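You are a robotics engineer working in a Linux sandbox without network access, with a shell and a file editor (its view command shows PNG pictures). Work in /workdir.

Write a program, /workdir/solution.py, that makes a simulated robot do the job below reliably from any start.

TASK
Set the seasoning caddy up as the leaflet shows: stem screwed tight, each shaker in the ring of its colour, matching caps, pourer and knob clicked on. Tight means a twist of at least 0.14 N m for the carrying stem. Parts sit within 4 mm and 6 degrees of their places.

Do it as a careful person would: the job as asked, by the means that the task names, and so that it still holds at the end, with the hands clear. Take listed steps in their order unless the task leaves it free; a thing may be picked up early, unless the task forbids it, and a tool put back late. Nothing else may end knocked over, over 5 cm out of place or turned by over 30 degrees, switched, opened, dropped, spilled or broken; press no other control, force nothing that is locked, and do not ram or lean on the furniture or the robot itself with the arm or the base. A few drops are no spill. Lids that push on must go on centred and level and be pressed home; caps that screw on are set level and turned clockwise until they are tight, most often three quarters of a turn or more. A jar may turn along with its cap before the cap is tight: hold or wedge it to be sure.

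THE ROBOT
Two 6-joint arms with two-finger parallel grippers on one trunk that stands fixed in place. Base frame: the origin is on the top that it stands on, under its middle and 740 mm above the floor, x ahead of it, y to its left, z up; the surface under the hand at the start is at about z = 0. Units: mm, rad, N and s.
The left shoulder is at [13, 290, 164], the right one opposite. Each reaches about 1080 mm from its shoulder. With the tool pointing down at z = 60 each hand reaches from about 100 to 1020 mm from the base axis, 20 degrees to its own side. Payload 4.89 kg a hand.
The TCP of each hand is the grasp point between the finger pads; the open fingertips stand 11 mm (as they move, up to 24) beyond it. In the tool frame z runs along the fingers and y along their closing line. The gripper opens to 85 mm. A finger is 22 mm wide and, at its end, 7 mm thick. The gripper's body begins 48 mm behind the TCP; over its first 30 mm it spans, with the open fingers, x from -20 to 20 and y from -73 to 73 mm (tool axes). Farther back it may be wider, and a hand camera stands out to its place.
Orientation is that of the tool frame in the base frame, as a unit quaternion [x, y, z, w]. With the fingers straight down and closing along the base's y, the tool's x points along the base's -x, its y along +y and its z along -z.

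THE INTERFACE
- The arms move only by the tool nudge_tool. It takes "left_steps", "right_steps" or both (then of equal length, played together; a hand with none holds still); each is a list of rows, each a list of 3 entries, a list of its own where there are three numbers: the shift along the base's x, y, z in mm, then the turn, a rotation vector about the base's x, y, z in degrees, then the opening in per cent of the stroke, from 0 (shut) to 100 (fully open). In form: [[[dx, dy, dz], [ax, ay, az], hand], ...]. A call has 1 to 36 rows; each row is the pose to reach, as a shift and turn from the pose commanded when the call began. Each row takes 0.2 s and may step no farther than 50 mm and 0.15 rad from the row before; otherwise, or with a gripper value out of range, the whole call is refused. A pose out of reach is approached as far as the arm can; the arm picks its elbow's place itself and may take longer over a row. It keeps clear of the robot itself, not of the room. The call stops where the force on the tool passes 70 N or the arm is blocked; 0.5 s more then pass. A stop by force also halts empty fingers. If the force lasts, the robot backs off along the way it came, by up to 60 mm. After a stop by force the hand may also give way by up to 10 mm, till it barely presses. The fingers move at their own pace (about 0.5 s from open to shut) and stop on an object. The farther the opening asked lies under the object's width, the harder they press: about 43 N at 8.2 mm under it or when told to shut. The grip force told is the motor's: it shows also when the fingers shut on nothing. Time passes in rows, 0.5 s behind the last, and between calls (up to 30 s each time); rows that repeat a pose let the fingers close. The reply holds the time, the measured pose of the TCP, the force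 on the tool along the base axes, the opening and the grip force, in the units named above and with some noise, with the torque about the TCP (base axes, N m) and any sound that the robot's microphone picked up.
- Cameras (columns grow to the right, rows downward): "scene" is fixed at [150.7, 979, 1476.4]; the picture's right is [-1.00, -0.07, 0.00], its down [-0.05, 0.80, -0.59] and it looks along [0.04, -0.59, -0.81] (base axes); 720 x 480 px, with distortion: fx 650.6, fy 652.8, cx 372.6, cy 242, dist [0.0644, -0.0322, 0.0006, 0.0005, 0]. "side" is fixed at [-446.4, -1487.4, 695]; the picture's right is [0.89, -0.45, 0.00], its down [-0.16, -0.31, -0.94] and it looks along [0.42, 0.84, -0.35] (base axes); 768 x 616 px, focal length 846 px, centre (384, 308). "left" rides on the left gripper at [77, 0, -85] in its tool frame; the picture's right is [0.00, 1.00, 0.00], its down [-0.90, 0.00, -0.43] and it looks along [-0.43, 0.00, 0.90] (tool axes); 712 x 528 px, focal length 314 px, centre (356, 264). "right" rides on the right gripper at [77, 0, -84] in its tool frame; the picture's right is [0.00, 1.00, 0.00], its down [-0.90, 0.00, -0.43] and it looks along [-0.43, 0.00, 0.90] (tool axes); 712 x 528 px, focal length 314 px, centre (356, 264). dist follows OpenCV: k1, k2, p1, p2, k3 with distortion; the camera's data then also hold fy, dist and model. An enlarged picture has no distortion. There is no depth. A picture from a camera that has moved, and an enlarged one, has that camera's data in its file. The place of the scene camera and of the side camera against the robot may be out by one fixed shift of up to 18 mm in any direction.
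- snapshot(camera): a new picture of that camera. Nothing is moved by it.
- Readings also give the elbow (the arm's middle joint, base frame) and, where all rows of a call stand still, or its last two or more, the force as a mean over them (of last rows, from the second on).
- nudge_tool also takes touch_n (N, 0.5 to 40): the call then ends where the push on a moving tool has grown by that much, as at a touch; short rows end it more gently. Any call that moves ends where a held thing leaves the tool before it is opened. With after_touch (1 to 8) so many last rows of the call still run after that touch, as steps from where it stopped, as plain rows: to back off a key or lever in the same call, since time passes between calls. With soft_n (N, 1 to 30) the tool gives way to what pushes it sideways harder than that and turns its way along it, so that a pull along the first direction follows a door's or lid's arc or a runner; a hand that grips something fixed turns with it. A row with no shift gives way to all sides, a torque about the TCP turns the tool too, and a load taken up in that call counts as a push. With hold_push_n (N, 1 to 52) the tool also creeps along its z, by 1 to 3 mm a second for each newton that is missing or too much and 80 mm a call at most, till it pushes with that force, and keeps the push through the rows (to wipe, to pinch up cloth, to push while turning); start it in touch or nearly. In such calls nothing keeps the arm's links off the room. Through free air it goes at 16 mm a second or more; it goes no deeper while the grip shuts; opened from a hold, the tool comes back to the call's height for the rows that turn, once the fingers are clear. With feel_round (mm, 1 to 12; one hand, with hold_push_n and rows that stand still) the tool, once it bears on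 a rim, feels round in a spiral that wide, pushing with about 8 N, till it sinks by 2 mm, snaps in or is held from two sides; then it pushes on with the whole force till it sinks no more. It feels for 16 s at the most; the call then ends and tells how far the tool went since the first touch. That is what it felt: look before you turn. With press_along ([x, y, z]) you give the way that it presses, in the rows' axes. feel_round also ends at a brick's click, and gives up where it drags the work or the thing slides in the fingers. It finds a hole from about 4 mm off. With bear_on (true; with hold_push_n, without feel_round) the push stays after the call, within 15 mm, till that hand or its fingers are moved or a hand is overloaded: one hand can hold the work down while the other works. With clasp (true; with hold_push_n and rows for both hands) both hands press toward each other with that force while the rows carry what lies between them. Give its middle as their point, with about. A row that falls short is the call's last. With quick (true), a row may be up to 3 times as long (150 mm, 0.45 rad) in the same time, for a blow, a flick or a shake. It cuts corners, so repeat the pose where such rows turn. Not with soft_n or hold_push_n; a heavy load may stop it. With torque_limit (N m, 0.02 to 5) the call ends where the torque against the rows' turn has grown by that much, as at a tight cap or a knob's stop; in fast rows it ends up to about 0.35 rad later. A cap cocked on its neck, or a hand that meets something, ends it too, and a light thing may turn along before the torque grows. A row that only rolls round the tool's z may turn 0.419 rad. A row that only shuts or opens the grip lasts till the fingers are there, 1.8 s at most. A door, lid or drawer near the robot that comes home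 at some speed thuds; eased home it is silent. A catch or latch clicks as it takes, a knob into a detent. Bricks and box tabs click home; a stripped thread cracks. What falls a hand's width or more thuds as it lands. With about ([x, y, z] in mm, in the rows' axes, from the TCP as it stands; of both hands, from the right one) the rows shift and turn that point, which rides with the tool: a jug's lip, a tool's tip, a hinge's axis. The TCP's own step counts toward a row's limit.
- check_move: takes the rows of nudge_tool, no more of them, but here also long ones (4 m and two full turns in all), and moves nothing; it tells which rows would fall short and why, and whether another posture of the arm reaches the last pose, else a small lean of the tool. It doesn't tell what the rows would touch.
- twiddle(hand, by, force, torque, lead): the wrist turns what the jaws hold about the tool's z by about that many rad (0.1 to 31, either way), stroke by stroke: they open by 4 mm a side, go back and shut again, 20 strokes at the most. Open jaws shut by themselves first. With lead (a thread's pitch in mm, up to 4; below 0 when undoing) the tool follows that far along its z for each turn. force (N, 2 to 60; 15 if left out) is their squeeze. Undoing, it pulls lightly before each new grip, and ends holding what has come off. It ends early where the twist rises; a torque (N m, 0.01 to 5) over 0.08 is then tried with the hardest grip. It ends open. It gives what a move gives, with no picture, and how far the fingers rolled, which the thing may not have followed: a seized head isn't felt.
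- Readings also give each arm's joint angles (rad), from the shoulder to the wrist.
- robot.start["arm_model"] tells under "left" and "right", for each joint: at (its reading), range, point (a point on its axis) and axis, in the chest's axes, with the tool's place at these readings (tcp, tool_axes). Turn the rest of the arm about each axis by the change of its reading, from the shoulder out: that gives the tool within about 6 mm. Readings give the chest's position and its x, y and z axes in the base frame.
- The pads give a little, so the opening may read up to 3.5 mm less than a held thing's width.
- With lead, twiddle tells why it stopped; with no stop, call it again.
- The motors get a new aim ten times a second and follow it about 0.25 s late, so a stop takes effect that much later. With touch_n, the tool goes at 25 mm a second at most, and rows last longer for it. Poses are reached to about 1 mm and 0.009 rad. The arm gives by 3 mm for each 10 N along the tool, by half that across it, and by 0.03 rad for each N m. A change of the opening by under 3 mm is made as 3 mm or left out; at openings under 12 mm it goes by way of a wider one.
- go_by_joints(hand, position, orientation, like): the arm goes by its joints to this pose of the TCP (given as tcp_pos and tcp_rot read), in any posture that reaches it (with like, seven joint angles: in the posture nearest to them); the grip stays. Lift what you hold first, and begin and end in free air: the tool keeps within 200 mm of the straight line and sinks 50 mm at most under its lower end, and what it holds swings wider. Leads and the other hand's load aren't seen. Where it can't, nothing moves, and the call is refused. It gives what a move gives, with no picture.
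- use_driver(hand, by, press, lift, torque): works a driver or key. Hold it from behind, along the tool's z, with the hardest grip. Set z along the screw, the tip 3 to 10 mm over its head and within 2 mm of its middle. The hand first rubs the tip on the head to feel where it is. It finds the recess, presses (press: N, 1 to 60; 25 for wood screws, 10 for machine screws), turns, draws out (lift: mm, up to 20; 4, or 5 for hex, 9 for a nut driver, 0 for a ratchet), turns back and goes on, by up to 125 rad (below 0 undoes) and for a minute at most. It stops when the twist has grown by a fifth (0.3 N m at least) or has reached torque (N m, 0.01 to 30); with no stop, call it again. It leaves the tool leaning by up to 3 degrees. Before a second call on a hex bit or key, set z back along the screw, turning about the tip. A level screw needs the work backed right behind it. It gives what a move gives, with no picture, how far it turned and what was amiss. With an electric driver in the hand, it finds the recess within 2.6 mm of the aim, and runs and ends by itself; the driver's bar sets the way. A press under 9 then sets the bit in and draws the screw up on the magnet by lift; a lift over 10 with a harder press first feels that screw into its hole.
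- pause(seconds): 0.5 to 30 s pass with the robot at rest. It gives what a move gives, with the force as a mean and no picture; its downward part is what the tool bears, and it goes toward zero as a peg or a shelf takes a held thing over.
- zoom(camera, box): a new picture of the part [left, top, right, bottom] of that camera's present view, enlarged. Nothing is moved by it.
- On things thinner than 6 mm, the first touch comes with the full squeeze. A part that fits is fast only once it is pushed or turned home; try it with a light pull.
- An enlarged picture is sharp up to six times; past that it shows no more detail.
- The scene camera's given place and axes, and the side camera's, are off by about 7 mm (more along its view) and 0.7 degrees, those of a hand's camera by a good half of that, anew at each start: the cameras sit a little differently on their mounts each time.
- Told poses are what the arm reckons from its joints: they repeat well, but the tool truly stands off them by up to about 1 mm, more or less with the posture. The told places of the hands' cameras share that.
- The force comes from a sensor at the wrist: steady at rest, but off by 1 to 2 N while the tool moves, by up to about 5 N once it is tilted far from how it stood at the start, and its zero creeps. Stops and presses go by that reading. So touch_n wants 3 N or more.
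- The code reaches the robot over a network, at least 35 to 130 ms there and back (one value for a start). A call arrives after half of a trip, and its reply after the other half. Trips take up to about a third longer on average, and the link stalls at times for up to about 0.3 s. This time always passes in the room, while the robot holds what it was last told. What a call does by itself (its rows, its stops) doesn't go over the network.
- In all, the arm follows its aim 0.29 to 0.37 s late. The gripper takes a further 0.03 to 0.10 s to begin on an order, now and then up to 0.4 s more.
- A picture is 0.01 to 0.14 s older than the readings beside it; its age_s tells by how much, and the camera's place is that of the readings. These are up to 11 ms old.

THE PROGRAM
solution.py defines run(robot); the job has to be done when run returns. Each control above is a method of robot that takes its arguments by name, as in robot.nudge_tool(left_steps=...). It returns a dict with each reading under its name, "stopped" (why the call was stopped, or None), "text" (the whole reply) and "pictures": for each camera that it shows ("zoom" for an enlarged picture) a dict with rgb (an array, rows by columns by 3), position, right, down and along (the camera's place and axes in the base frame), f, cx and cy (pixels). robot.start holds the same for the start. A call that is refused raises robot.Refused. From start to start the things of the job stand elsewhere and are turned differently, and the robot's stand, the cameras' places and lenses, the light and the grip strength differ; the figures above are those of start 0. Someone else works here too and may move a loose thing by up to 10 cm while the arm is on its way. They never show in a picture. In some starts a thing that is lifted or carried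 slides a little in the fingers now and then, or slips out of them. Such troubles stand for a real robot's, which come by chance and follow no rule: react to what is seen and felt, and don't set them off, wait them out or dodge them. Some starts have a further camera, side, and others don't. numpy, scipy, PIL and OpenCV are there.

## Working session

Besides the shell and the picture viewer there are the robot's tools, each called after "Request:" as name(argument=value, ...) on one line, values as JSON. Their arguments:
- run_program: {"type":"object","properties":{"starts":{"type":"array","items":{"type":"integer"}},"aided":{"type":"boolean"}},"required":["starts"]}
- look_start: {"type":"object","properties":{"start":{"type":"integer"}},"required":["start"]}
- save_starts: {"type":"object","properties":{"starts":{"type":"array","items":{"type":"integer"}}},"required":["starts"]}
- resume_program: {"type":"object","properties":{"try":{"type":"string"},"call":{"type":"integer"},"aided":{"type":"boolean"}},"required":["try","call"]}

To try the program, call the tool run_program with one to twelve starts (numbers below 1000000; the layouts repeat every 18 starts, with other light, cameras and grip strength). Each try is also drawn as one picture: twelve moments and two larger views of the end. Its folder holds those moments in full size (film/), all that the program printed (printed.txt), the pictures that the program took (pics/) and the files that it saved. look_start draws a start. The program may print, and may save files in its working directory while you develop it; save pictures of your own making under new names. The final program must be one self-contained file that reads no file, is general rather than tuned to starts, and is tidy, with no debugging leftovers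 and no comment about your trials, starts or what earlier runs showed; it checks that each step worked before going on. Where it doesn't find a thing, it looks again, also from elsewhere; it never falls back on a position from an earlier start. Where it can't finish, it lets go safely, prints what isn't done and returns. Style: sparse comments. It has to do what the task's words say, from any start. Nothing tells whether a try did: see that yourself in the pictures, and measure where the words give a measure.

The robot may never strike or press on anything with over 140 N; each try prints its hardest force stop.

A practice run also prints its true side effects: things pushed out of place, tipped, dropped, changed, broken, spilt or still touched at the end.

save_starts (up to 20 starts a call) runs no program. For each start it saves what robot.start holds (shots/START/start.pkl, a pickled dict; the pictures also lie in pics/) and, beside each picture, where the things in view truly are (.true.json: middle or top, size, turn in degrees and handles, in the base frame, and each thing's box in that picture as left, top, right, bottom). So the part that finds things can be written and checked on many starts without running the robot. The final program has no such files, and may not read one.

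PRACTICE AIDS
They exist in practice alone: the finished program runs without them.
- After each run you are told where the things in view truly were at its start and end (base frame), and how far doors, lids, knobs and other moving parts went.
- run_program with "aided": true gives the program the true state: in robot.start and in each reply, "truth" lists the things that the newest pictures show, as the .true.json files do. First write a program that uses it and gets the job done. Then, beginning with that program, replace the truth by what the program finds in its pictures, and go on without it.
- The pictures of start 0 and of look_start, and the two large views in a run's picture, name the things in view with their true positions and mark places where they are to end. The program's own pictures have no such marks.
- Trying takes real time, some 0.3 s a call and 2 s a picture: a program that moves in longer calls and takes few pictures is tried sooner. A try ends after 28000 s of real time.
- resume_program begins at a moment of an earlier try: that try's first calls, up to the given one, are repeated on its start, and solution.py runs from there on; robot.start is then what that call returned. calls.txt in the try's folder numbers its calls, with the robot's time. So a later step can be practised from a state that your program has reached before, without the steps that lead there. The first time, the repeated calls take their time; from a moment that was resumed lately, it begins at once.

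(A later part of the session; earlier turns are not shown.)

```bash
cd /workdir; for s in 1 6 13; do echo == $s; grep -E "TROUBLE|END|CRASH|REFUSED|seek|recover" runs/012_start$s/log.txt | cut -c1-200; done
```

```text
== 1
[ 282.9 #89 cpu42]  TROUBLE in place knob : the right arm did not arrive: None
[ 282.9 #89 cpu42] recover knob
[ 298.7 #98 cpu42]  TROUBLE in press knob : the right arm did not arrive: stopped in row 5 (right hand): the held thing left the tool; the commanded pose is now the measured one
[ 298.7 #98 cpu42] recover knob
[ 314.4 #107 cpu42]  TROUBLE in press knob : the right arm did not arrive: None
[ 314.4 #107 cpu42] recover knob
[ 331.1 #116 cpu42]  TROUBLE in press knob : the right arm did not arrive: None
[ 331.1 #116 cpu42] recover knob
[ 351.9 #126 cpu42]  TROUBLE in press knob : the right arm did not arrive: None
[ 351.9 #126 cpu42] recover knob
[ 367.7 #135 cpu43]  TROUBLE in press knob : the right arm did not arrive: None
[ 367.7 #135 cpu43] recover knob
[ 382.3 #143 cpu43]  TROUBLE in press knob : the right arm did not arrive: None
[ 382.3 #143 cpu43] recover knob
[ 398.6 #152 cpu43]  TROUBLE in press knob : the right arm did not arrive: None
[ 398.6 #152 cpu43] recover knob
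[ 416.2 #161 cpu43]  TROUBLE in press knob : the right arm did not arrive: None
[ 416.2 #161 cpu43] recover knob
[ 433.0 #170 cpu43]  TROUBLE in press knob : the right arm did not arrive: None
[ 605.6 #282 cpu57]  TROUBLE in pick red cap : the fingers did not get the part
[ 605.6 #282 cpu57] recover red cap
[ 640.7 #304 cpu59]  TROUBLE in place red cap : the right arm did not arrive: None
[ 640.7 #304 cpu59] recover red cap
[ 652.2 #310 cpu60]  TROUBLE in press red cap : the right arm did not arrive: None
[ 652.2 #310 cpu60] recover red cap
[ 667.1 #319 cpu60]  TROUBLE in press red cap : the right arm did not arrive: stopped in row 4 (right hand): the held thing left the tool; the commanded pose is now the measured one
[ 667.1 #319 cpu60] recover red cap
[ 682.0 #328 cpu60]  TROUBLE in press red cap : the right arm did not arrive: stopped in row 5 (right hand): the held thing left the tool; the commanded pose is now the measured one
[ 682.0 #328 cpu60] recover red cap
[ 698.3 #337 cpu60]  TROUBLE in press red cap : the right arm did not arrive: None
[ 698.3 #337 cpu60] recover red cap
[ 714.0 #346 cpu61]  TROUBLE in press red cap : the right arm did not arrive: None
[ 714.0 #346 cpu61] recover red cap
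[ 733.9 #355 cpu61]  TROUBLE in press red cap : the right arm did not arrive: None
[ 733.9 #355 cpu61] recover red cap
[ 751.0 #364 cpu61]  TROUBLE in press red cap : the right arm did not arrive: None
[ 751.0 #364 cpu61] recover red cap
[ 767.7 #373 cpu61]  TROUBLE in press red cap : the right arm did not arrive: None
[ 781.6 #382 cpu64]  TROUBLE in pick black cap : the fingers met something
[ 781.6 #382 cpu64] recover black cap
[ 794.5 #393 cpu64]  TROUBLE in pick black cap : the fingers met something
[ 794.5 #393 cpu64] recover black cap
[ 837.6 #415 cpu67]  TROUBLE in place black cap : the left arm did not arrive: None
[ 837.6 #415 cpu67] recover black cap
[ 853.3 #423 cpu67]  TROUBLE in press black cap : the left arm did not arrive: stopped in row 4 (left hand): the held thing left the tool; the commanded pose is now the measured one
[ 853.3 #423 cpu67] recover black cap
[ 871.2 #433 cpu67]  TROUBLE in press black cap : the left arm did not arrive: stopped in row 5 (left hand): the held thing left the tool; the commanded pose is now the measured one
[ 871.2 #433 cpu67] recover black cap
[ 893.0 #443 cpu68]  TROUBLE in press black cap : the left arm did not arrive: stopped in row 3 (left hand): the held thing left the tool; the commanded pose is now the measured one
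[ 893.0 #443 cpu68] recover black cap
[ 909.6 #453 cpu68]  TROUBLE in press black cap : the left arm did not arrive: stopped in row 4 (left hand): the held thing left the tool; the commanded pose is now the measured one
[ 909.6 #453 cpu68] recover black cap
[ 924.6 #462 cpu68]  TROUBLE in press black cap : the left arm did not arrive: stopped in row 4 (left hand): the held thing left the tool; the commanded pose is now the measured one
[ 924.6 #462 cpu68] recover black cap
[ 946.9 #471 cpu69]  TROUBLE in press black cap : the left arm did not arrive: stopped in row 5 (left hand): the held thing left the tool; the commanded pose is now the measured one
[ 946.9 #471 cpu69] recover black cap
[ 962.7 #480 cpu69]  TROUBLE in press black cap : the left arm did not arrive: stopped in row 5 (left hand): the held thing left the tool; the commanded pose is now the measured one
[1000.9 #502 cpu71]  TROUBLE in place yellow cap : the right arm did not arrive: None
[1000.9 #502 cpu71] recover yellow cap
[1016.6 #511 cpu71]  TROUBLE in press yellow cap : the right arm did not arrive: stopped in row 4 (right hand): the held thing left the tool; the commanded pose is now the measured one
[1016.6 #511 cpu71] recover yellow cap
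[1031.8 #519 cpu71]  TROUBLE in press yellow cap : the right arm did not arrive: None
[1031.8 #519 cpu71] recover yellow cap
[1048.5 #528 cpu71]  TROUBLE in press yellow cap : the right arm did not arrive: None
[1048.5 #528 cpu71] recover yellow cap
[1064.8 #537 cpu72]  TROUBLE in press yellow cap : the right arm did not arrive: None
[1064.8 #537 cpu72] recover yellow cap
[1080.7 #546 cpu72]  TROUBLE in press yellow cap : the right arm did not arrive: None
[1080.7 #546 cpu72] recover yellow cap
[1097.8 #555 cpu72]  TROUBLE in press yellow cap : the right arm did not arrive: None
[1097.8 #555 cpu72] recover yellow cap
[1112.6 #563 cpu72]  TROUBLE in press yellow cap : the right arm did not arrive: None
[1112.6 #563 cpu72] recover yellow cap
[1129.3 #572 cpu72]  TROUBLE in press yellow cap : the right arm did not arrive: None
[1129.3 #572 cpu72] recover yellow cap
[1145.3 #581 cpu73]  TROUBLE in press yellow cap : the right arm did not arrive: None
[1179.8 #600 cpu75]  TROUBLE in place blue cap : the right arm did not arrive: None
[1179.8 #600 cpu75] recover blue cap
[1193.7 #608 cpu76]  TROUBLE in press blue cap : the right arm did not arrive: None
[1193.7 #608 cpu76] recover blue cap
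[1210.0 #617 cpu76]  TROUBLE in press blue cap : the right arm did not arrive: stopped in row 4 (right hand): the held thing left the tool; the commanded pose is now the measured one
[1210.0 #617 cpu76] recover blue cap
[1222.9 #624 cpu76]  TROUBLE in press blue cap : the right arm did not arrive: stopped in row 4 (right hand): the held thing left the tool; the commanded pose is now the measured one
[1222.9 #624 cpu76] recover blue cap
[1240.5 #634 cpu76]  TROUBLE in press blue cap : the right arm did not arrive: None
[1240.5 #634 cpu76] recover blue cap
[1255.3 #643 cpu77]  TROUBLE in press blue cap : the right arm did not arrive: stopped in row 4 (right hand): the held thing left the tool; the commanded pose is now the measured one
[1255.3 #643 cpu77] recover blue cap
[1270.5 #651 cpu77]  TROUBLE in press blue cap : the right arm did not arrive: stopped in row 4 (right hand): the held thing left the tool; the commanded pose is now the measured one
[1270.5 #651 cpu77] recover blue cap
[1289.7 #661 cpu77]  TROUBLE in press blue cap : the right arm did not arrive: None
[1289.7 #661 cpu77] recover blue cap
[1307.3 #670 cpu77]  TROUBLE in press blue cap : the right arm did not arrive: stopped in row 4 (right hand): the held thing left the tool; the commanded pose is now the measured one
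[1307.3 #670 cpu77] recover blue cap
[1325.3 #680 cpu78]  TROUBLE in press blue cap : the right arm did not arrive: stopped in row 4 (right hand): the held thing left the tool; the commanded pose is now the measured one
[1362.0 #702 cpu81] seek pourer
[1455.6 #754 cpu91]  TROUBLE in place pourer : the left arm did not arrive: None
[1455.6 #754 cpu91] recover pourer
[1471.7 #763 cpu91]  TROUBLE in press pourer : the left arm did not arrive: None
[1471.7 #763 cpu91] recover pourer
[1486.7 #772 cpu91]  TROUBLE in press pourer : the left arm did not arrive: stopped in row 5 (left hand): the held thing left the tool; the commanded pose is now the measured one
[1486.7 #772 cpu91] recover pourer
[1504.8 #782 cpu91]  TROUBLE in press pourer : the left arm did not arrive: None
[1504.8 #782 cpu91] recover pourer
[1522.7 #791 cpu92]  TROUBLE in press pourer : the left arm did not arrive: None
[1522.7 #791 cpu92] recover pourer
[1542.9 #800 cpu92]  TROUBLE in press pourer : the left arm did not arrive: None
[1542.9 #800 cpu92] recover pourer
[1558.6 #809 cpu92]  TROUBLE in press pourer : the left arm did not arrive: stopped in row 5 (left hand): the held thing left the tool; the commanded pose is now the measured one
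[1558.6 #809 cpu92] recover pourer
[1579.0 #819 cpu92]  TROUBLE in press pourer : the left arm did not arrive: stopped in row 5 (left hand): the held thing left the tool; the commanded pose is now the measured one
[1579.0 #819 cpu92] recover pourer
[1600.0 #829 cpu92]  TROUBLE in press pourer : the left arm did not arrive: stopped in row 5 (left hand): the held thing left the tool; the commanded pose is now the measured one
[1600.0 #829 cpu92] recover pourer
[1618.3 #839 cpu93]  TROUBLE in press pourer : the left arm did not arrive: stopped in row 4 (left hand): the held thing left the tool; the commanded pose is now the measured one
[1643.0 #853 cpu96]  TROUBLE in hand_over scoop : the other hand cannot take the scoop
[1643.0 #853 cpu96] recover scoop
[1643.0 #854 cpu96]  TROUBLE in hand_over scoop : the other hand cannot take the scoop
[1643.0 #854 cpu96] recover scoop
[1643.0 #855 cpu96]  TROUBLE in hand_over scoop : the other hand cannot take the scoop
[1643.0 #855 cpu96] recover scoop
[1643.0 #856 cpu97]  TROUBLE in hand_over scoop : the other hand cannot take the scoop
[1643.0 #856 cpu97] recover scoop
[1643.0 #857 cpu97]  TROUBLE in hand_over scoop : the other hand cannot take the scoop
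[1643.0 #857 cpu97] END not done: ['knob', 'red cap', 'black cap', 'yellow cap', 'blue cap', 'pourer', 'scoop'] tries {'knob': 10, 'red cap': 10, 'black cap': 10, 'yellow cap': 10, 'blue cap': 10, 'po
== 6
[ 279.2 #91 cpu34]  TROUBLE in place knob : the right arm did not arrive: None
[ 279.2 #91 cpu34] recover knob
[ 294.5 #100 cpu34]  TROUBLE in press knob : the right arm did not arrive: stopped in row 4 (right hand): the held thing left the tool; the commanded pose is now the measured one
[ 294.5 #100 cpu34] recover knob
[ 311.9 #109 cpu34]  TROUBLE in press knob : the right arm did not arrive: stopped in row 4 (right hand): the held thing left the tool; the commanded pose is now the measured one
[ 311.9 #109 cpu34] recover knob
[ 329.9 #118 cpu34]  TROUBLE in press knob : the right arm did not arrive: stopped in row 3 (right hand): the held thing left the tool; the commanded pose is now the measured one
[ 329.9 #118 cpu34] recover knob
[ 346.3 #128 cpu34]  TROUBLE in press knob : the right arm did not arrive: stopped in row 4 (right hand): the held thing left the tool; the commanded pose is now the measured one
[ 346.3 #128 cpu34] recover knob
[ 362.0 #137 cpu35]  TROUBLE in press knob : the right arm did not arrive: stopped in row 4 (right hand): the held thing left the tool; the commanded pose is now the measured one
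[ 362.0 #137 cpu35] recover knob
[ 378.8 #146 cpu35]  TROUBLE in press knob : the right arm did not arrive: stopped in row 4 (right hand): the held thing left the tool; the commanded pose is now the measured one
[ 378.8 #146 cpu35] recover knob
[ 392.4 #153 cpu35]  TROUBLE in press knob : the right arm did not arrive: None
[ 392.4 #153 cpu35] recover knob
[ 408.1 #162 cpu35]  TROUBLE in press knob : the right arm did not arrive: None
[ 408.1 #162 cpu35] recover knob
[ 444.2 #185 cpu37]  TROUBLE in travel left : it slipped out of the fingers
[ 444.2 #185 cpu37] recover red shaker
[ 450.5 #187 cpu37] seek red shaker
[ 652.5 #311 cpu62]  TROUBLE in place red cap : the right arm did not arrive: None
[ 652.5 #311 cpu62] recover red cap
[ 669.0 #319 cpu62]  TROUBLE in press red cap : the right arm did not arrive: None
[ 669.0 #319 cpu62] recover red cap
[ 684.6 #328 cpu63]  TROUBLE in press red cap : the right arm did not arrive: stopped in row 4 (right hand): the held thing left the tool; the commanded pose is now the measured one
[ 684.6 #328 cpu63] recover red cap
[ 702.0 #338 cpu63]  TROUBLE in press red cap : the right arm did not arrive: stopped in row 4 (right hand): the held thing left the tool; the commanded pose is now the measured one
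[ 702.0 #338 cpu63] recover red cap
[ 717.8 #347 cpu63]  TROUBLE in press red cap : the right arm did not arrive: stopped in row 4 (right hand): the held thing left the tool; the commanded pose is now the measured one
[ 717.8 #347 cpu63] recover red cap
[ 735.1 #356 cpu63]  TROUBLE in press red cap : the right arm did not arrive: stopped in row 4 (right hand): the held thing left the tool; the commanded pose is now the measured one
[ 735.1 #356 cpu63] recover red cap
[ 752.6 #366 cpu64]  TROUBLE in press red cap : the right arm did not arrive: stopped in row 4 (right hand): the held thing left the tool; the commanded pose is now the measured one
[ 752.6 #366 cpu64] recover red cap
[ 768.0 #375 cpu64]  TROUBLE in press red cap : the right arm did not arrive: stopped in row 4 (right hand): the held thing left the tool; the commanded pose is now the measured one
[ 768.0 #375 cpu64] recover red cap
[ 783.4 #384 cpu64]  TROUBLE in press red cap : the right arm did not arrive: stopped in row 4 (right hand): the held thing left the tool; the commanded pose is now the measured one
[ 783.4 #384 cpu64] recover red cap
[ 799.2 #393 cpu64]  TROUBLE in press red cap : the right arm did not arrive: stopped in row 4 (right hand): the held thing left the tool; the commanded pose is now the measured one
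[ 835.4 #415 cpu66]  TROUBLE in place black cap : the right arm did not arrive: None
[ 835.4 #415 cpu66] recover black cap
[ 855.0 #424 cpu67]  TROUBLE in press black cap : the right arm did not arrive: stopped in row 4 (right hand): the held thing left the tool; the commanded pose is now the measured one
[ 855.0 #424 cpu67] recover black cap
[ 871.5 #434 cpu67]  TROUBLE in press black cap : the right arm did not arrive: stopped in row 4 (right hand): the held thing left the tool; the commanded pose is now the measured one
[ 871.5 #434 cpu67] recover black cap
[ 890.9 #443 cpu68]  TROUBLE in press black cap : the right arm did not arrive: stopped in row 4 (right hand): the held thing left the tool; the commanded pose is now the measured one
[ 890.9 #443 cpu68] recover black cap
[ 907.7 #453 cpu68]  TROUBLE in press black cap : the right arm did not arrive: stopped in row 4 (right hand): the held thing left the tool; the commanded pose is now the measured one
[ 907.7 #453 cpu68] recover black cap
[ 928.6 #463 cpu68]  TROUBLE in press black cap : the right arm did not arrive: stopped in row 4 (right hand): the held thing left the tool; the commanded pose is now the measured one
[ 928.6 #463 cpu68] recover black cap
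[ 944.4 #472 cpu69]  TROUBLE in press black cap : the right arm did not arrive: stopped in row 4 (right hand): the held thing left the tool; the commanded pose is now the measured one
[ 944.4 #472 cpu69] recover black cap
[ 964.2 #482 cpu69]  TROUBLE in press black cap : the right arm did not arrive: stopped in row 4 (right hand): the held thing left the tool; the commanded pose is now the measured one
[ 964.2 #482 cpu69] recover black cap
[1020.6 #514 cpu72]  TROUBLE in place yellow cap : the right arm did not arrive: None
[1020.6 #514 cpu72] recover yellow cap
[1036.8 #523 cpu73]  TROUBLE in press yellow cap : the right arm did not arrive: None
[1036.8 #523 cpu73] recover yellow cap
[1058.0 #533 cpu73]  TROUBLE in press yellow cap : the right arm did not arrive: stopped in row 4 (right hand): the held thing left the tool; the commanded pose is now the measured one
[1058.0 #533 cpu73] recover yellow cap
[1074.2 #542 cpu73]  TROUBLE in press yellow cap : the right arm did not arrive: None
[1074.2 #542 cpu73] recover yellow cap
[1091.6 #551 cpu73]  TROUBLE in press yellow cap : the right arm did not arrive: None
[1091.6 #551 cpu73] recover yellow cap
[1110.1 #560 cpu74]  TROUBLE in press yellow cap : the right arm did not arrive: stopped in row 4 (right hand): the held thing left the tool; the commanded pose is now the measured one
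[1110.1 #560 cpu74] recover yellow cap
[1126.8 #569 cpu74]  TROUBLE in press yellow cap : the right arm did not arrive: stopped in row 4 (right hand): the held thing left the tool; the commanded pose is now the measured one
[1126.8 #569 cpu74] recover yellow cap
[1142.8 #577 cpu74]  TROUBLE in press yellow cap : the right arm did not arrive: None
[1142.8 #577 cpu74] recover yellow cap
[1159.8 #586 cpu74]  TROUBLE in press yellow cap : the right arm did not arrive: None
[1159.8 #586 cpu74] recover yellow cap
[1176.7 #595 cpu75]  TROUBLE in press yellow cap : the right arm did not arrive: None
[1210.2 #617 cpu76]  TROUBLE in place blue cap : the right arm did not arrive: None
[1210.2 #617 cpu76] recover blue cap
[1223.5 #625 cpu77]  TROUBLE in press blue cap : the right arm did not arrive: None
[1223.5 #625 cpu77] recover blue cap
[1239.1 #634 cpu77]  TROUBLE in press blue cap : the right arm did not arrive: None
[1239.1 #634 cpu77] recover blue cap
[1254.6 #643 cpu77]  TROUBLE in press blue cap : the right arm did not arrive: None
[1254.6 #643 cpu77] recover blue cap
[1270.2 #652 cpu77]  TROUBLE in press blue cap : the right arm did not arrive: stopped in row 4 (right hand): the held thing left the tool; the commanded pose is now the measured one
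[1270.2 #652 cpu77] recover blue cap
[1287.5 #662 cpu78]  TROUBLE in press blue cap : the right arm did not arrive: None
[1287.5 #662 cpu78] recover blue cap
[1306.5 #671 cpu78]  TROUBLE in press blue cap : the right arm did not arrive: stopped in row 4 (right hand): the held thing left the tool; the commanded pose is now the measured one
[1306.5 #671 cpu78] recover blue cap
[1324.7 #679 cpu78]  TROUBLE in press blue cap : the right arm did not arrive: None
[1324.7 #679 cpu78] recover blue cap
[1340.4 #688 cpu78]  TROUBLE in press blue cap : the right arm did not arrive: stopped in row 3 (right hand): the held thing left the tool; the commanded pose is now the measured one
[1340.4 #688 cpu78] recover blue cap
[1357.8 #698 cpu79]  TROUBLE in press blue cap : the right arm did not arrive: None
[1388.7 #720 cpu80] seek pourer
[1458.4 #763 cpu85]  TROUBLE in place pourer : the left arm did not arrive: None
[1458.4 #763 cpu85] recover pourer
[1471.7 #771 cpu86]  TROUBLE in press pourer : the left arm did not arrive: stopped in row 3 (left hand): the held thing left the tool; the commanded pose is now the measured one
[1471.7 #771 cpu86] recover pourer
[1489.6 #781 cpu86]  TROUBLE in press pourer : the left arm did not arrive: None
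[1489.6 #781 cpu86] recover pourer
[1507.5 #790 cpu86]  TROUBLE in press pourer : the left arm did not arrive: None
[1507.5 #790 cpu86] recover pourer
[1523.4 #799 cpu86]  TROUBLE in press pourer : the left arm did not arrive: None
[1523.4 #799 cpu86] recover pourer
[1539.4 #808 cpu86]  TROUBLE in press pourer : the left arm did not arrive: None
[1539.4 #808 cpu86] recover pourer
[1556.3 #817 cpu87]  TROUBLE in press pourer : the left arm did not arrive: None
[1556.3 #817 cpu87] recover pourer
[1574.1 #826 cpu87]  TROUBLE in press pourer : the left arm did not arrive: None
[1574.1 #826 cpu87] recover pourer
[1590.3 #835 cpu87]  TROUBLE in press pourer : the left arm did not arrive: None
[1590.3 #835 cpu87] recover pourer
[1607.3 #844 cpu87]  TROUBLE in press pourer : the left arm did not arrive: None
[1647.2 #867 cpu91] END not done: ['red cap', 'yellow cap', 'blue cap', 'pourer'] tries {'knob': 9, 'red shaker': 1, 'red cap': 10, 'black cap': 8, 'yellow cap': 10, 'blue cap': 10, 'pourer': np.int64
== 13
[ 264.2 #91 cpu25]  TROUBLE in place knob : the right arm did not arrive: None
[ 264.2 #91 cpu25] recover knob
[ 279.7 #99 cpu25]  TROUBLE in press knob : the right arm did not arrive: None
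[ 279.7 #99 cpu25] recover knob
[ 296.6 #108 cpu25]  TROUBLE in press knob : the right arm did not arrive: None
[ 296.6 #108 cpu25] recover knob
[ 314.9 #117 cpu26]  TROUBLE in press knob : the right arm did not arrive: None
[ 314.9 #117 cpu26] recover knob
[ 330.6 #126 cpu26]  TROUBLE in press knob : the right arm did not arrive: None
[ 330.6 #126 cpu26] recover knob
[ 348.0 #135 cpu26]  TROUBLE in press knob : the right arm did not arrive: None
[ 348.0 #135 cpu26] recover knob
[ 366.9 #144 cpu26]  TROUBLE in press knob : the right arm did not arrive: None
[ 366.9 #144 cpu26] recover knob
[ 382.6 #153 cpu26]  TROUBLE in press knob : the right arm did not arrive: None
[ 382.6 #153 cpu26] recover knob
[ 399.3 #162 cpu27]  TROUBLE in press knob : the right arm did not arrive: None
[ 399.3 #162 cpu27] recover knob
[ 416.2 #171 cpu27]  TROUBLE in press knob : the right arm did not arrive: None
[ 586.1 #283 cpu40]  TROUBLE in place red cap : the right arm did not arrive: None
[ 586.1 #283 cpu40] recover red cap
[ 598.8 #289 cpu40]  TROUBLE in press red cap : the right arm did not arrive: stopped in row 3 (right hand): the held thing left the tool; the commanded pose is now the measured one
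[ 598.8 #289 cpu40] recover red cap
[ 616.3 #299 cpu40]  TROUBLE in press red cap : the right arm did not arrive: stopped in row 5 (right hand): the held thing left the tool; the commanded pose is now the measured one
[ 616.3 #299 cpu40] recover red cap
[ 630.9 #308 cpu41]  TROUBLE in press red cap : the right arm did not arrive: stopped in row 4 (right hand): the held thing left the tool; the commanded pose is now the measured one
[ 630.9 #308 cpu41] recover red cap
[ 650.0 #318 cpu41]  TROUBLE in press red cap : the right arm did not arrive: stopped in row 4 (right hand): the held thing left the tool; the commanded pose is now the measured one
[ 650.0 #318 cpu41] recover red cap
[ 668.5 #328 cpu41]  TROUBLE in press red cap : the right arm did not arrive: stopped in row 5 (right hand): the held thing left the tool; the commanded pose is now the measured one
[ 668.5 #328 cpu41] recover red cap
[ 684.9 #337 cpu41]  TROUBLE in press red cap : the right arm did not arrive: stopped in row 4 (right hand): the held thing left the tool; the commanded pose is now the measured one
[ 684.9 #337 cpu41] recover red cap
[ 702.1 #347 cpu42]  TROUBLE in press red cap : the right arm did not arrive: stopped in row 3 (right hand): the held thing left the tool; the commanded pose is now the measured one
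[ 702.1 #347 cpu42] recover red cap
[ 718.7 #357 cpu42]  TROUBLE in press red cap : the right arm did not arrive: stopped in row 4 (right hand): the held thing left the tool; the commanded pose is now the measured one
[ 718.7 #357 cpu42] recover red cap
[ 736.1 #367 cpu42]  TROUBLE in press red cap : the right arm did not arrive: stopped in row 3 (right hand): the held thing left the tool; the commanded pose is now the measured one
[ 773.0 #389 cpu45]  TROUBLE in place black cap : the right arm did not arrive: None
[ 773.0 #389 cpu45] recover black cap
[ 786.9 #397 cpu45]  TROUBLE in press black cap : the right arm did not arrive: None
[ 786.9 #397 cpu45] recover black cap
[ 803.4 #406 cpu45]  TROUBLE in press black cap : the right arm did not arrive: None
[ 803.4 #406 cpu45] recover black cap
[ 818.9 #415 cpu45]  TROUBLE in press black cap : the right arm did not arrive: None
[ 818.9 #415 cpu45] recover black cap
[ 835.5 #424 cpu46]  TROUBLE in press black cap : the right arm did not arrive: stopped in row 5 (right hand): the held thing left the tool; the commanded pose is now the measured one
[ 835.5 #424 cpu46] recover black cap
[ 851.9 #434 cpu46]  TROUBLE in press black cap : the right arm did not arrive: stopped in row 5 (right hand): the held thing left the tool; the commanded pose is now the measured one
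[ 851.9 #434 cpu46] recover black cap
[ 869.8 #444 cpu46]  TROUBLE in press black cap : the right arm did not arrive: None
[ 869.8 #444 cpu46] recover black cap
[ 884.6 #453 cpu46]  TROUBLE in press black cap : the right arm did not arrive: stopped in row 4 (right hand): the held thing left the tool; the commanded pose is now the measured one
[ 884.6 #453 cpu46] recover black cap
[ 899.2 #461 cpu47]  TROUBLE in press black cap : the right arm did not arrive: None
[ 899.2 #461 cpu47] recover black cap
[ 914.7 #470 cpu47]  TROUBLE in press black cap : the right arm did not arrive: None
[ 950.5 #490 cpu49]  TROUBLE in place yellow cap : the right arm did not arrive: None
[ 950.5 #490 cpu49] recover yellow cap
[ 966.5 #499 cpu49]  TROUBLE in press yellow cap : the right arm did not arrive: stopped in row 4 (right hand): the held thing left the tool; the commanded pose is now the measured one
[ 966.5 #499 cpu49] recover yellow cap
[ 982.6 #508 cpu50]  TROUBLE in press yellow cap : the right arm did not arrive: None
[ 982.6 #508 cpu50] recover yellow cap
[ 998.3 #517 cpu50]  TROUBLE in press yellow cap : the right arm did not arrive: None
[ 998.3 #517 cpu50] recover yellow cap
[1013.9 #526 cpu50]  TROUBLE in press yellow cap : the right arm did not arrive: stopped in row 4 (right hand): the held thing left the tool; the commanded pose is now the measured one
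[1013.9 #526 cpu50] recover yellow cap
[1031.6 #535 cpu50]  TROUBLE in press yellow cap : the right arm did not arrive: stopped in row 4 (right hand): the held thing left the tool; the commanded pose is now the measured one
[1031.6 #535 cpu50] recover yellow cap
[1047.3 #544 cpu51]  TROUBLE in press yellow cap : the right arm did not arrive: stopped in row 4 (right hand): the held thing left the tool; the commanded pose is now the measured one
[1047.3 #544 cpu51] recover yellow cap
[1064.2 #553 cpu51]  TROUBLE in press yellow cap : the right arm did not arrive: None
[1064.2 #553 cpu51] recover yellow cap
[1081.3 #563 cpu51]  TROUBLE in press yellow cap : the right arm did not arrive: stopped in row 3 (right hand): the held thing left the tool; the commanded pose is now the measured one
[1081.3 #563 cpu51] recover yellow cap
[1099.4 #573 cpu51]  TROUBLE in press yellow cap : the right arm did not arrive: None
[1138.5 #595 cpu55]  TROUBLE in place blue cap : the right arm did not arrive: None
[1138.5 #595 cpu55] recover blue cap
[1154.3 #603 cpu55]  TROUBLE in press blue cap : the right arm did not arrive: None
[1154.3 #603 cpu55] recover blue cap
[1167.8 #610 cpu55]  TROUBLE in press blue cap : the right arm did not arrive: stopped in row 4 (right hand): the held thing left the tool; the commanded pose is now the measured one
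[1167.8 #610 cpu55] recover blue cap
[1185.9 #620 cpu56]  TROUBLE in press blue cap : the right arm did not arrive: None
[1185.9 #620 cpu56] recover blue cap
[1205.9 #630 cpu56]  TROUBLE in press blue cap : the right arm did not arrive: stopped in row 3 (right hand): the held thing left the tool; the commanded pose is now the measured one
[1205.9 #630 cpu56] recover blue cap
[1223.3 #640 cpu56]  TROUBLE in press blue cap : the right arm did not arrive: None
[1223.3 #640 cpu56] recover blue cap
[1236.7 #647 cpu56]  TROUBLE in press blue cap : the right arm did not arrive: None
[1236.7 #647 cpu56] recover blue cap
[1253.9 #656 cpu57]  TROUBLE in press blue cap : the right arm did not arrive: stopped in row 3 (right hand): the held thing left the tool; the commanded pose is now the measured one
[1253.9 #656 cpu57] recover blue cap
[1270.2 #666 cpu57]  TROUBLE in press blue cap : the right arm did not arrive: stopped in row 4 (right hand): the held thing left the tool; the commanded pose is now the measured one
[1270.2 #666 cpu57] recover blue cap
[1287.8 #676 cpu57]  TROUBLE in press blue cap : the right arm did not arrive: stopped in row 4 (right hand): the held thing left the tool; the commanded pose is now the measured one
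[1384.3 #738 cpu64]  TROUBLE in place pourer : the left arm did not arrive: None
[1384.3 #738 cpu64] recover pourer
[1401.2 #747 cpu65]  TROUBLE in press pourer : the left arm did not arrive: stopped in row 5 (left hand): the held thing left the tool; the commanded pose is now the measured one
[1401.2 #747 cpu65] recover pourer
[1422.3 #758 cpu65]  TROUBLE in press pourer : the left arm did not arrive: stopped in row 5 (left hand): the held thing left the tool; the commanded pose is now the measured one
[1422.3 #758 cpu65] recover pourer
[1439.4 #768 cpu65]  TROUBLE in press pourer : the left arm did not arrive: stopped in row 5 (left hand): the held thing left the tool; the commanded pose is now the measured one
[1439.4 #768 cpu65] recover pourer
[1456.0 #778 cpu65]  TROUBLE in press pourer : the left arm did not arrive: stopped in row 5 (left hand): the held thing left the tool; the commanded pose is now the measured one
[1456.0 #778 cpu65] recover pourer
[1473.5 #788 cpu66]  TROUBLE in press pourer : the left arm did not arrive: stopped in row 5 (left hand): the held thing left the tool; the commanded pose is now the measured one
[1473.5 #788 cpu66] recover pourer
[1497.5 #799 cpu66]  TROUBLE in press pourer : the left arm did not arrive: stopped in row 5 (left hand): the held thing left the tool; the commanded pose is now the measured one
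[1497.5 #799 cpu66] recover pourer
[1514.2 #809 cpu66]  TROUBLE in press pourer : the left arm did not arrive: stopped in row 5 (left hand): the held thing left the tool; the commanded pose is now the measured one
[1514.2 #809 cpu66] recover pourer
[1533.4 #819 cpu66]  TROUBLE in press pourer : the left arm did not arrive: stopped in row 5 (left hand): the held thing left the tool; the commanded pose is now the measured one
[1533.4 #819 cpu66] recover pourer
[1550.1 #829 cpu67]  TROUBLE in press pourer : the left arm did not arrive: stopped in row 5 (left hand): the held thing left the tool; the commanded pose is now the measured one
[1586.3 #851 cpu70] END not done: ['knob', 'red cap', 'black cap', 'yellow cap', 'blue cap', 'pourer'] tries {'knob': 10, 'red cap': 10, 'black cap': 10, 'yellow cap': 10, 'blue cap': 10, 'pourer': np
```

```bash
cd /workdir; cat > tmp/lg.sh <<'EOF'
#!/bin/bash
# lg.sh run from to : log lines between sim times
awk -v a=$2 -v b=$3 '{t=substr($0,2,6)+0; if(t>=a&&t<=b) print}' /workdir/runs/$1/log.txt | sed -E 's/ cpu[0-9]+//; s/ +/ /g; s/the force on the tool changed.*/TOUCH/; s/; the commanded.*//; s/\((left|right) hand\)//' | uniq | cut -c1-${4:-170}
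EOF
chmod +x tmp/lg.sh; tmp/lg.sh 012_start1 590 641; echo; tmp/lg.sh 012_start1 770 838; echo; tmp/lg.sh 012_start1 1345 1456; echo; tmp/lg.sh 012_start1 1618 1644 | head -30; grep -n -B3 -A3 "passed\|70 N\|force on the tool [pw]" runs/012_start6/log.txt | cut -c1-220 | head -30
```

```text
[ 594.5 #274] ~ red cap q0.75 d[ 0.8 -0.2 -0.1] 0.3deg
[ 596.5 #276] ~ red cap q0.41 d[-0. -0. -0.] 0.3deg
[ 602.9 #280] . r {'touch_n': 6} pos[275.9, -445.1, 36.4] F[0.6, 0.1, 0.7] w68.0 
[ 605.6 #282] TROUBLE in pick red cap : the fingers did not get the part
[ 605.6 #282] recover red cap
[ 607.4 #283] pick red cap
[ 607.4 #283] grasp red cap right w44 op68 tilt14 lean15
[ 609.4 #285] ~ red cap q0.01 d[-1. 2.2 0.1] 0.1deg
[ 609.4 #285] search red cap q0.65 [ 346.5 -487.2 17.4] ax[ -1 2 100]
[ 609.4 #285] grasp red cap right w44 op68 tilt1 lean0
[ 611.6 #287] ~ red cap q0.66 d[-0.2 0.7 0.3] 0.4deg
[ 613.6 #289] ~ red cap q0.74 d[ 0.1 0.2 -0.2] 0.4deg
[ 619.9 #293] . r {'touch_n': 6} pos[346.4, -486.0, 34.5] F[0.5, 0.1, 0.2] w68.0 
[ 623.1 #295] place red cap
[ 628.3 #297] ~ red cap q0.56 d[ 0.5 2.1 -0.8] 0.4deg
[ 628.3 #297] ~ red cap q0.56 d[-0.1 0. 0. ] 0.1deg
[ 628.3 #297] aim red cap goal [337.8 13.9 100.1] seat [-0.4 0.2 0.2] in_hand [-1.9 1. 25.9] ax[ -1 0 -100]
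[ 630.4 #299] ~ red cap q0.58 d[-0.4 -0.4 0.6] 0.2deg
[ 630.4 #299] aim red cap goal [337.9 14.3 99.5] seat [-0.6 0.1 0.1] in_hand [-1.3 1.1 25.3] ax[ -1 0 -100]
[ 634.2 #301] . r {'touch_n': 4} pos[337.9, 14.3, 102.1] F[0.8, 0.3, 1.0] w44.0 row 10 : TOUCH
[ 636.5 #302] . r {'hold_push_n': 20} pos[338.6, 14.9, 101.5] F[-1.8, -1.8, 19.3] w44.0 
[ 636.5 #302] insert red cap short 2.0 side [0.7 0.6]
[ 640.7 #304] TROUBLE in place red cap : the right arm did not arrive: None
[ 640.7 #304] recover red cap
[ 640.7 #304] press red cap

[ 772.5 #376] ~ black cap q0.68 d[ 0. -0. 0.3] 0.5deg
[ 772.5 #376] ~ pourer q0.24 d[-0.6 0.2 -0. ] 1.1deg
[ 772.5 #376] search pourer q0.45 LOST
[ 775.7 #378] ~ black cap q0.81 d[ 0.2 0. -0.3] 1.5deg
[ 781.6 #382] . r {'touch_n': 6} pos[109.4, -252.4, 33.8] F[0.0, 0.7, -0.2] w68.0 
[ 781.6 #382] TROUBLE in pick black cap : the fingers met something
[ 781.6 #382] recover black cap
[ 783.3 #383] pick black cap
[ 783.3 #383] grasp black cap right w44 op68 tilt15 lean15
[ 784.8 #385] ~ black cap q0.55 d[-0.3 0. 0.2] 0.3deg
[ 784.8 #385] grasp black cap right w44 op68 tilt15 lean15
[ 786.6 #387] ~ black cap q0.74 d[ 0.3 -0.2 0.2] 0.3deg
[ 788.5 #389] ~ black cap q0.76 d[ 0.1 0.2 -0.5] 1.1deg
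[ 794.5 #393] . r {'touch_n': 6} pos[111.0, -252.5, 34.5] F[0.1, 0.7, 0.0] w68.0 
[ 794.5 #393] TROUBLE in pick black cap : the fingers met something
[ 794.5 #393] recover black cap
[ 796.3 #394] pick black cap
[ 796.3 #394] grasp black cap left w44 op68 tilt2 lean0
[ 809.4 #398] ~ black cap q0.72 d[-0.1 -0.6 -0.5] 2.2deg
[ 811.2 #400] ~ black cap q0.78 d[ 0. -0. -0.7] 0.4deg
[ 817.3 #404] . l {'touch_n': 6} pos[109.1, -258.6, 25.8] F[0.1, 0.7, 0.4] w68.0 
[ 820.5 #406] place black cap
[ 825.5 #408] ~ black cap q0.61 d[-0.2 0. -1.5] 0.6deg
[ 825.5 #408] ~ black cap q0.61 d[ 0. 0. -0.] 0.0deg
[ 825.5 #408] aim black cap goal [328.5 -52.5 100. ] seat [-0.4 -0.5 -0.6] in_hand [ 0.2 0.1 26.6] ax[ -1 0 -100]
[ 827.6 #410] ~ black cap q0.62 d[0.2 0.2 0.3] 0.1deg
[ 827.6 #410] aim black cap goal [328.3 -52.5 99.7] seat [-0.4 -0.4 -0.5] in_hand [-0. 0.2 26.3] ax[ -1 0 -100]
[ 831.5 #412] . l {'touch_n': 4} pos[328.1, -52.4, 102.2] F[0.7, 0.2, 1.3] w44.4 row 10 : TOUCH
[ 833.8 #413] . l {'hold_push_n': 20} pos[328.7, -53.0, 100.7] F[-0.5, 3.6, 19.4] w44.4 snap
[ 833.8 #413] insert black cap short 1.0 side [ 0.4 -0.5]
[ 837.6 #415] TROUBLE in place black cap : the left arm did not arrive: None
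[ 837.6 #415] recover black cap

[1350.7 #694] ~ cruet q0.52 d[ 0.7 -0.3 1. ] 0.6deg
[1350.7 #694] ~ cruet q0.53 d[ 0. 0. -0.] 0.0deg
[1350.7 #694] aim cruet goal [ 297.6 -194.5 126.4] seat [-0.2 0.2 -0.9] in_hand [ 0.3 -1.4 115.3] ax[ 0 1 -100]
[1352.7 #696] ~ cruet q0.57 d[-0.3 -0.2 -0.3] 0.1deg
[1352.7 #696] aim cruet goal [ 297.9 -194.4 126.7] seat [-0.1 0.2 -0.9] in_hand [ 0.6 -1. 115.6] ax[ 0 1 -100]
[1358.6 #699] . l {'touch_n': 4} pos[297.8, -194.5, 126.4] F[0.1, 1.3, 0.5] w24.0 
[1358.6 #699] insert cruet short -0.3 side [-0.1 -0.1]
[1362.0 #702] ~ cruet q0.52 d[-0.1 0.4 -1.3] 0.4deg
[1362.0 #702] seek pourer
[1376.2 #710] search pourer q0.45 LOST
[1390.2 #717] search pourer q0.46 [ 250. -310.7 18.1] ax[-44 90 3]
[1390.2 #717] pick pourer
[1390.2 #717] grasp pourer right w12.6 op36.6 tilt16 lean105
[1396.6 #720] ~ pourer q0.38 d[ 0.4 0.2 -0.3] 1.7deg
[1398.5 #722] ~ pourer q0.47 d[ 0.3 -0.1 0.1] 1.0deg
[1404.6 #726] . r {'touch_n': 6} pos[264.0, -338.0, 36.1] F[0.8, 0.1, 0.2] w36.7 
[1407.8 #728] hand_over pourer
[1407.8 #729] ~ pourer q0.53 d[-0.4 0. 0.3] 1.2deg
[1414.8 #732] ~ pourer q0.43 d[-0.7 -0.4 -0.7] 0.4deg
[1421.4 #735] ~ pourer q0.45 d[ 0.7 -0.4 -0.8] 1.5deg
[1427.5 #739] . l {'touch_n': 6} pos[504.6, 82.9, 188.6] F[0.6, 1.7, 1.3] w41.7 
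[1432.2 #742] place pourer
[1440.1 #745] ~ pourer q0.53 d[ 0.3 -0.2 -0.9] 0.9deg
[1440.1 #745] ~ pourer q0.53 d[-0. 0. 0.] 0.3deg
[1440.1 #745] aim pourer goal [ 297.2 -194.3 148.8] seat [ 0.1 0.1 -0.5] in_hand [ 0. -0.3 43.3] ax[ 0 2 -100]
[1442.3 #747] ~ pourer q0.53 d[-0.1 -1. -1.3] 1.4deg
[1442.3 #747] aim pourer goal [ 297.4 -193.3 150.2] seat [ 0.2 -0.2 -0.4] in_hand [-0.3 -0.2 44.6] ax[ -3 2 -100]
[1449.1 #751] . l {'touch_n': 4} pos[297.3, -192.7, 149.4] F[0.3, -0.7, 1.2] w20.4 
[1451.4 #752] . l {'hold_push_n': 20} pos[297.7, -194.5, 146.0] F[-1.8, 0.6, 19.0] w20.4 snap
[1451.4 #752] insert pourer short -4.2 side [ 0.3 -1.2]
[1455.6 #754] TROUBLE in place pourer : the left arm did not arrive: None
[1455.6 #754] recover pourer
[1455.6 #754] press pourer

[1618.3 #839] . l {} pos[296.8, -193.6, 168.6] F[0.2, -0.2, -0.9] w12.4 row 4 : the held thing left the tool
[1618.3 #839] TROUBLE in press pourer : the left arm did not arrive: stopped in row 4 : the held thing left the tool
[1618.3 #839] pick scoop
[1618.3 #839] grasp scoop left w12 op36 tilt10 lean15
[1624.3 #842] ~ scoop q0.66 d[ 0.1 -0.5 -1.3] 4.5deg
[1626.3 #844] ~ scoop q0.67 d[-0.5 0.2 -2.5] 1.7deg
[1632.5 #848] . l {'touch_n': 6} pos[246.1, 341.0, 46.4] F[-0.4, -0.9, -0.2] w36.4 
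[1635.7 #850] place scoop
[1643.0 #852] ~ scoop q0.66 d[-0.3 -1.7 5.6] 6.7deg
[1643.0 #852] ~ scoop q0.66 d[-0. 0. 0.] 0.0deg
[1643.0 #852] aim scoop goal [ 225.3 -195.3 50.8] seat [ 0. 0. -0.5] in_hand [49.4 0.1 61.9] ax[ 37 0 -93]
[1643.0 #852] hand_over scoop
[1643.0 #853] ~ scoop q0.64 d[ 0.1 0.1 -0.1] 0.1deg
[1643.0 #853] TROUBLE in hand_over scoop : the other hand cannot take the scoop
[1643.0 #853] recover scoop
[1643.0 #853] place scoop
[1643.0 #853] hand_over scoop
[1643.0 #854] ~ scoop q0.67 d[ 0. 0. -0.2] 0.4deg
[1643.0 #854] TROUBLE in hand_over scoop : the other hand cannot take the scoop
[1643.0 #854] recover scoop
[1643.0 #854] place scoop
[1643.0 #854] hand_over scoop
[1643.0 #855] ~ scoop q0.66 d[ 0. 0. -0.] 0.1deg
[1643.0 #855] TROUBLE in hand_over scoop : the other hand cannot take the scoop
[1643.0 #855] recover scoop
[1643.0 #855] place scoop
[1643.0 #855] hand_over scoop
[1643.0 #856] ~ scoop q0.67 d[ 0. -0. -0.] 0.0deg
[1643.0 #856] TROUBLE in hand_over scoop : the other hand cannot take the scoop
[1643.0 #856] recover scoop
113-[ 408.1 #162 cpu35] press knob
114-[ 418.5 #168 cpu35]    . r {'touch_n': 4} pos[315.2, -9.5, 202.9] F[-0.1, -0.2, 1.4] w14.1 row 14 (right hand): the force on the tool changed by as much as was asked; the commanded pose 
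115-[ 420.8 #169 cpu35]    . r {'hold_push_n': 32} pos[315.5, -9.0, 202.6] F[-5.2, -4.4, 30.2] w14.4 
116:[ 422.4 #170 cpu35]    . r {'hold_push_n': 50} pos[315.1, -8.3, 202.6] F[-0.1, -0.5, 3.7] w14.1 row 5 (right hand): the force on the tool passed its limit at 70 N (the readings are from after 1, the hardest at 70 N
117:[ 424.5 #171 cpu35]    . r {} pos[315.3, -9.6, 272.3] F[0.3, 0.1, 0.0] w14.1  1, the hardest at 70 N
118-[ 424.5 #172 cpu35]    ~ knob q0.58 d[ 0.4 -0.  -0.7] 0.2deg
119-[ 424.5 #172 cpu35] pick red shaker
120-[ 424.5 #172 cpu36]  grasp red shaker left w44 op68 tilt1 lean0
121:[ 426.1 #173 cpu36]    . l {} pos[165.3, 155.3, 300.2] F[1.1, -0.2, 0.0] w68.4  1, the hardest at 70 N
122:[ 428.1 #174 cpu36]    . l {} pos[295.5, 249.3, 202.6] F[-0.8, 0.4, -1.0] w68.4  1, the hardest at 70 N
123-[ 428.1 #175 cpu36]    ~ red shaker q0.64 d[ 0.9 -0.3 -1. ] 0.7deg
124:[ 430.5 #176 cpu36]    . l {} pos[295.6, 249.8, 116.4] F[-0.5, 0.1, -0.4] w68.4  1, the hardest at 70 N
125-[ 430.5 #177 cpu37]    ~ red shaker q0.67 d[ 0.   0.  -0.3] 0.1deg
126:[ 431.9 #178 cpu37]    . l {} pos[295.4, 250.9, 116.6] F[0.3, 0.1, 0.1] w68.4  1, the hardest at 70 N
127:[ 432.9 #179 cpu37]    . l {} pos[294.9, 249.9, 115.8] F[0.0, 0.2, -0.6] w68.4  1, the hardest at 70 N
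128:[ 434.1 #180 cpu37]    . l {} pos[294.6, 250.3, 116.2] F[0.4, 0.4, 0.0] w68.4  1, the hardest at 70 N
129:[ 436.8 #181 cpu37]    . l {'touch_n': 6} pos[295.0, 250.2, 71.2] F[-0.7, 0.5, -0.6] w68.4  1, the hardest at 70 N
130:[ 438.6 #182 cpu37]    . l {} pos[294.9, 250.2, 71.6] F[-1.7, 0.7, 1.2] w43.5  1, the hardest at 70 N
131:[ 440.5 #183 cpu37]    . l {} pos[294.8, 250.2, 121.1] F[0.2, 1.0, -1.2] w43.5  1, the hardest at 70 N
132-[ 440.5 #183 cpu37] place red shaker
133:[ 442.1 #184 cpu37]    . r {} pos[268.6, -69.3, 361.2] F[0.4, -0.2, -0.3] w14.1  1, the hardest at 70 N
134:[ 444.2 #185 cpu37]    . l {} pos[223.0, 71.1, 147.0] F[0.0, -0.1, 0.2] w34.8 row 8 (left hand): the held thing left the tool; the commanded pose is now the measured one 1, the hardest at 70 N
135-[ 444.2 #185 cpu37]  TROUBLE in travel left : it slipped out of the fingers
136-[ 444.2 #185 cpu37] recover red shaker
137:[ 448.8 #186 cpu37]    . r {'seconds': 4} pos[268.6, -69.1, 361.1] F[-0.1, -0.1, -0.1] w14.1  1, the hardest at 70 N
138:[ 450.5 #187 cpu37]    . l {} pos[222.9, 71.1, 192.4] F[-0.5, 0.2, 0.1] w34.8  1, the hardest at 70 N
139-[ 450.5 #187 cpu37] seek red shaker
140:[ 452.7 #188 cpu37]    . l {} pos[277.0, 146.5, 406.5] F[-0.1, -0.2, -0.3] w34.8  1, the hardest at 70 N
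141:[ 456.3 #191 cpu37]    . l {} pos[348.6, 166.4, 407.2] F[0.2, 0.1, -0.6] w34.8  1, the hardest at 70 N
142-[ 456.3 #193 cpu40]  search red shaker q0.45 LOST
```

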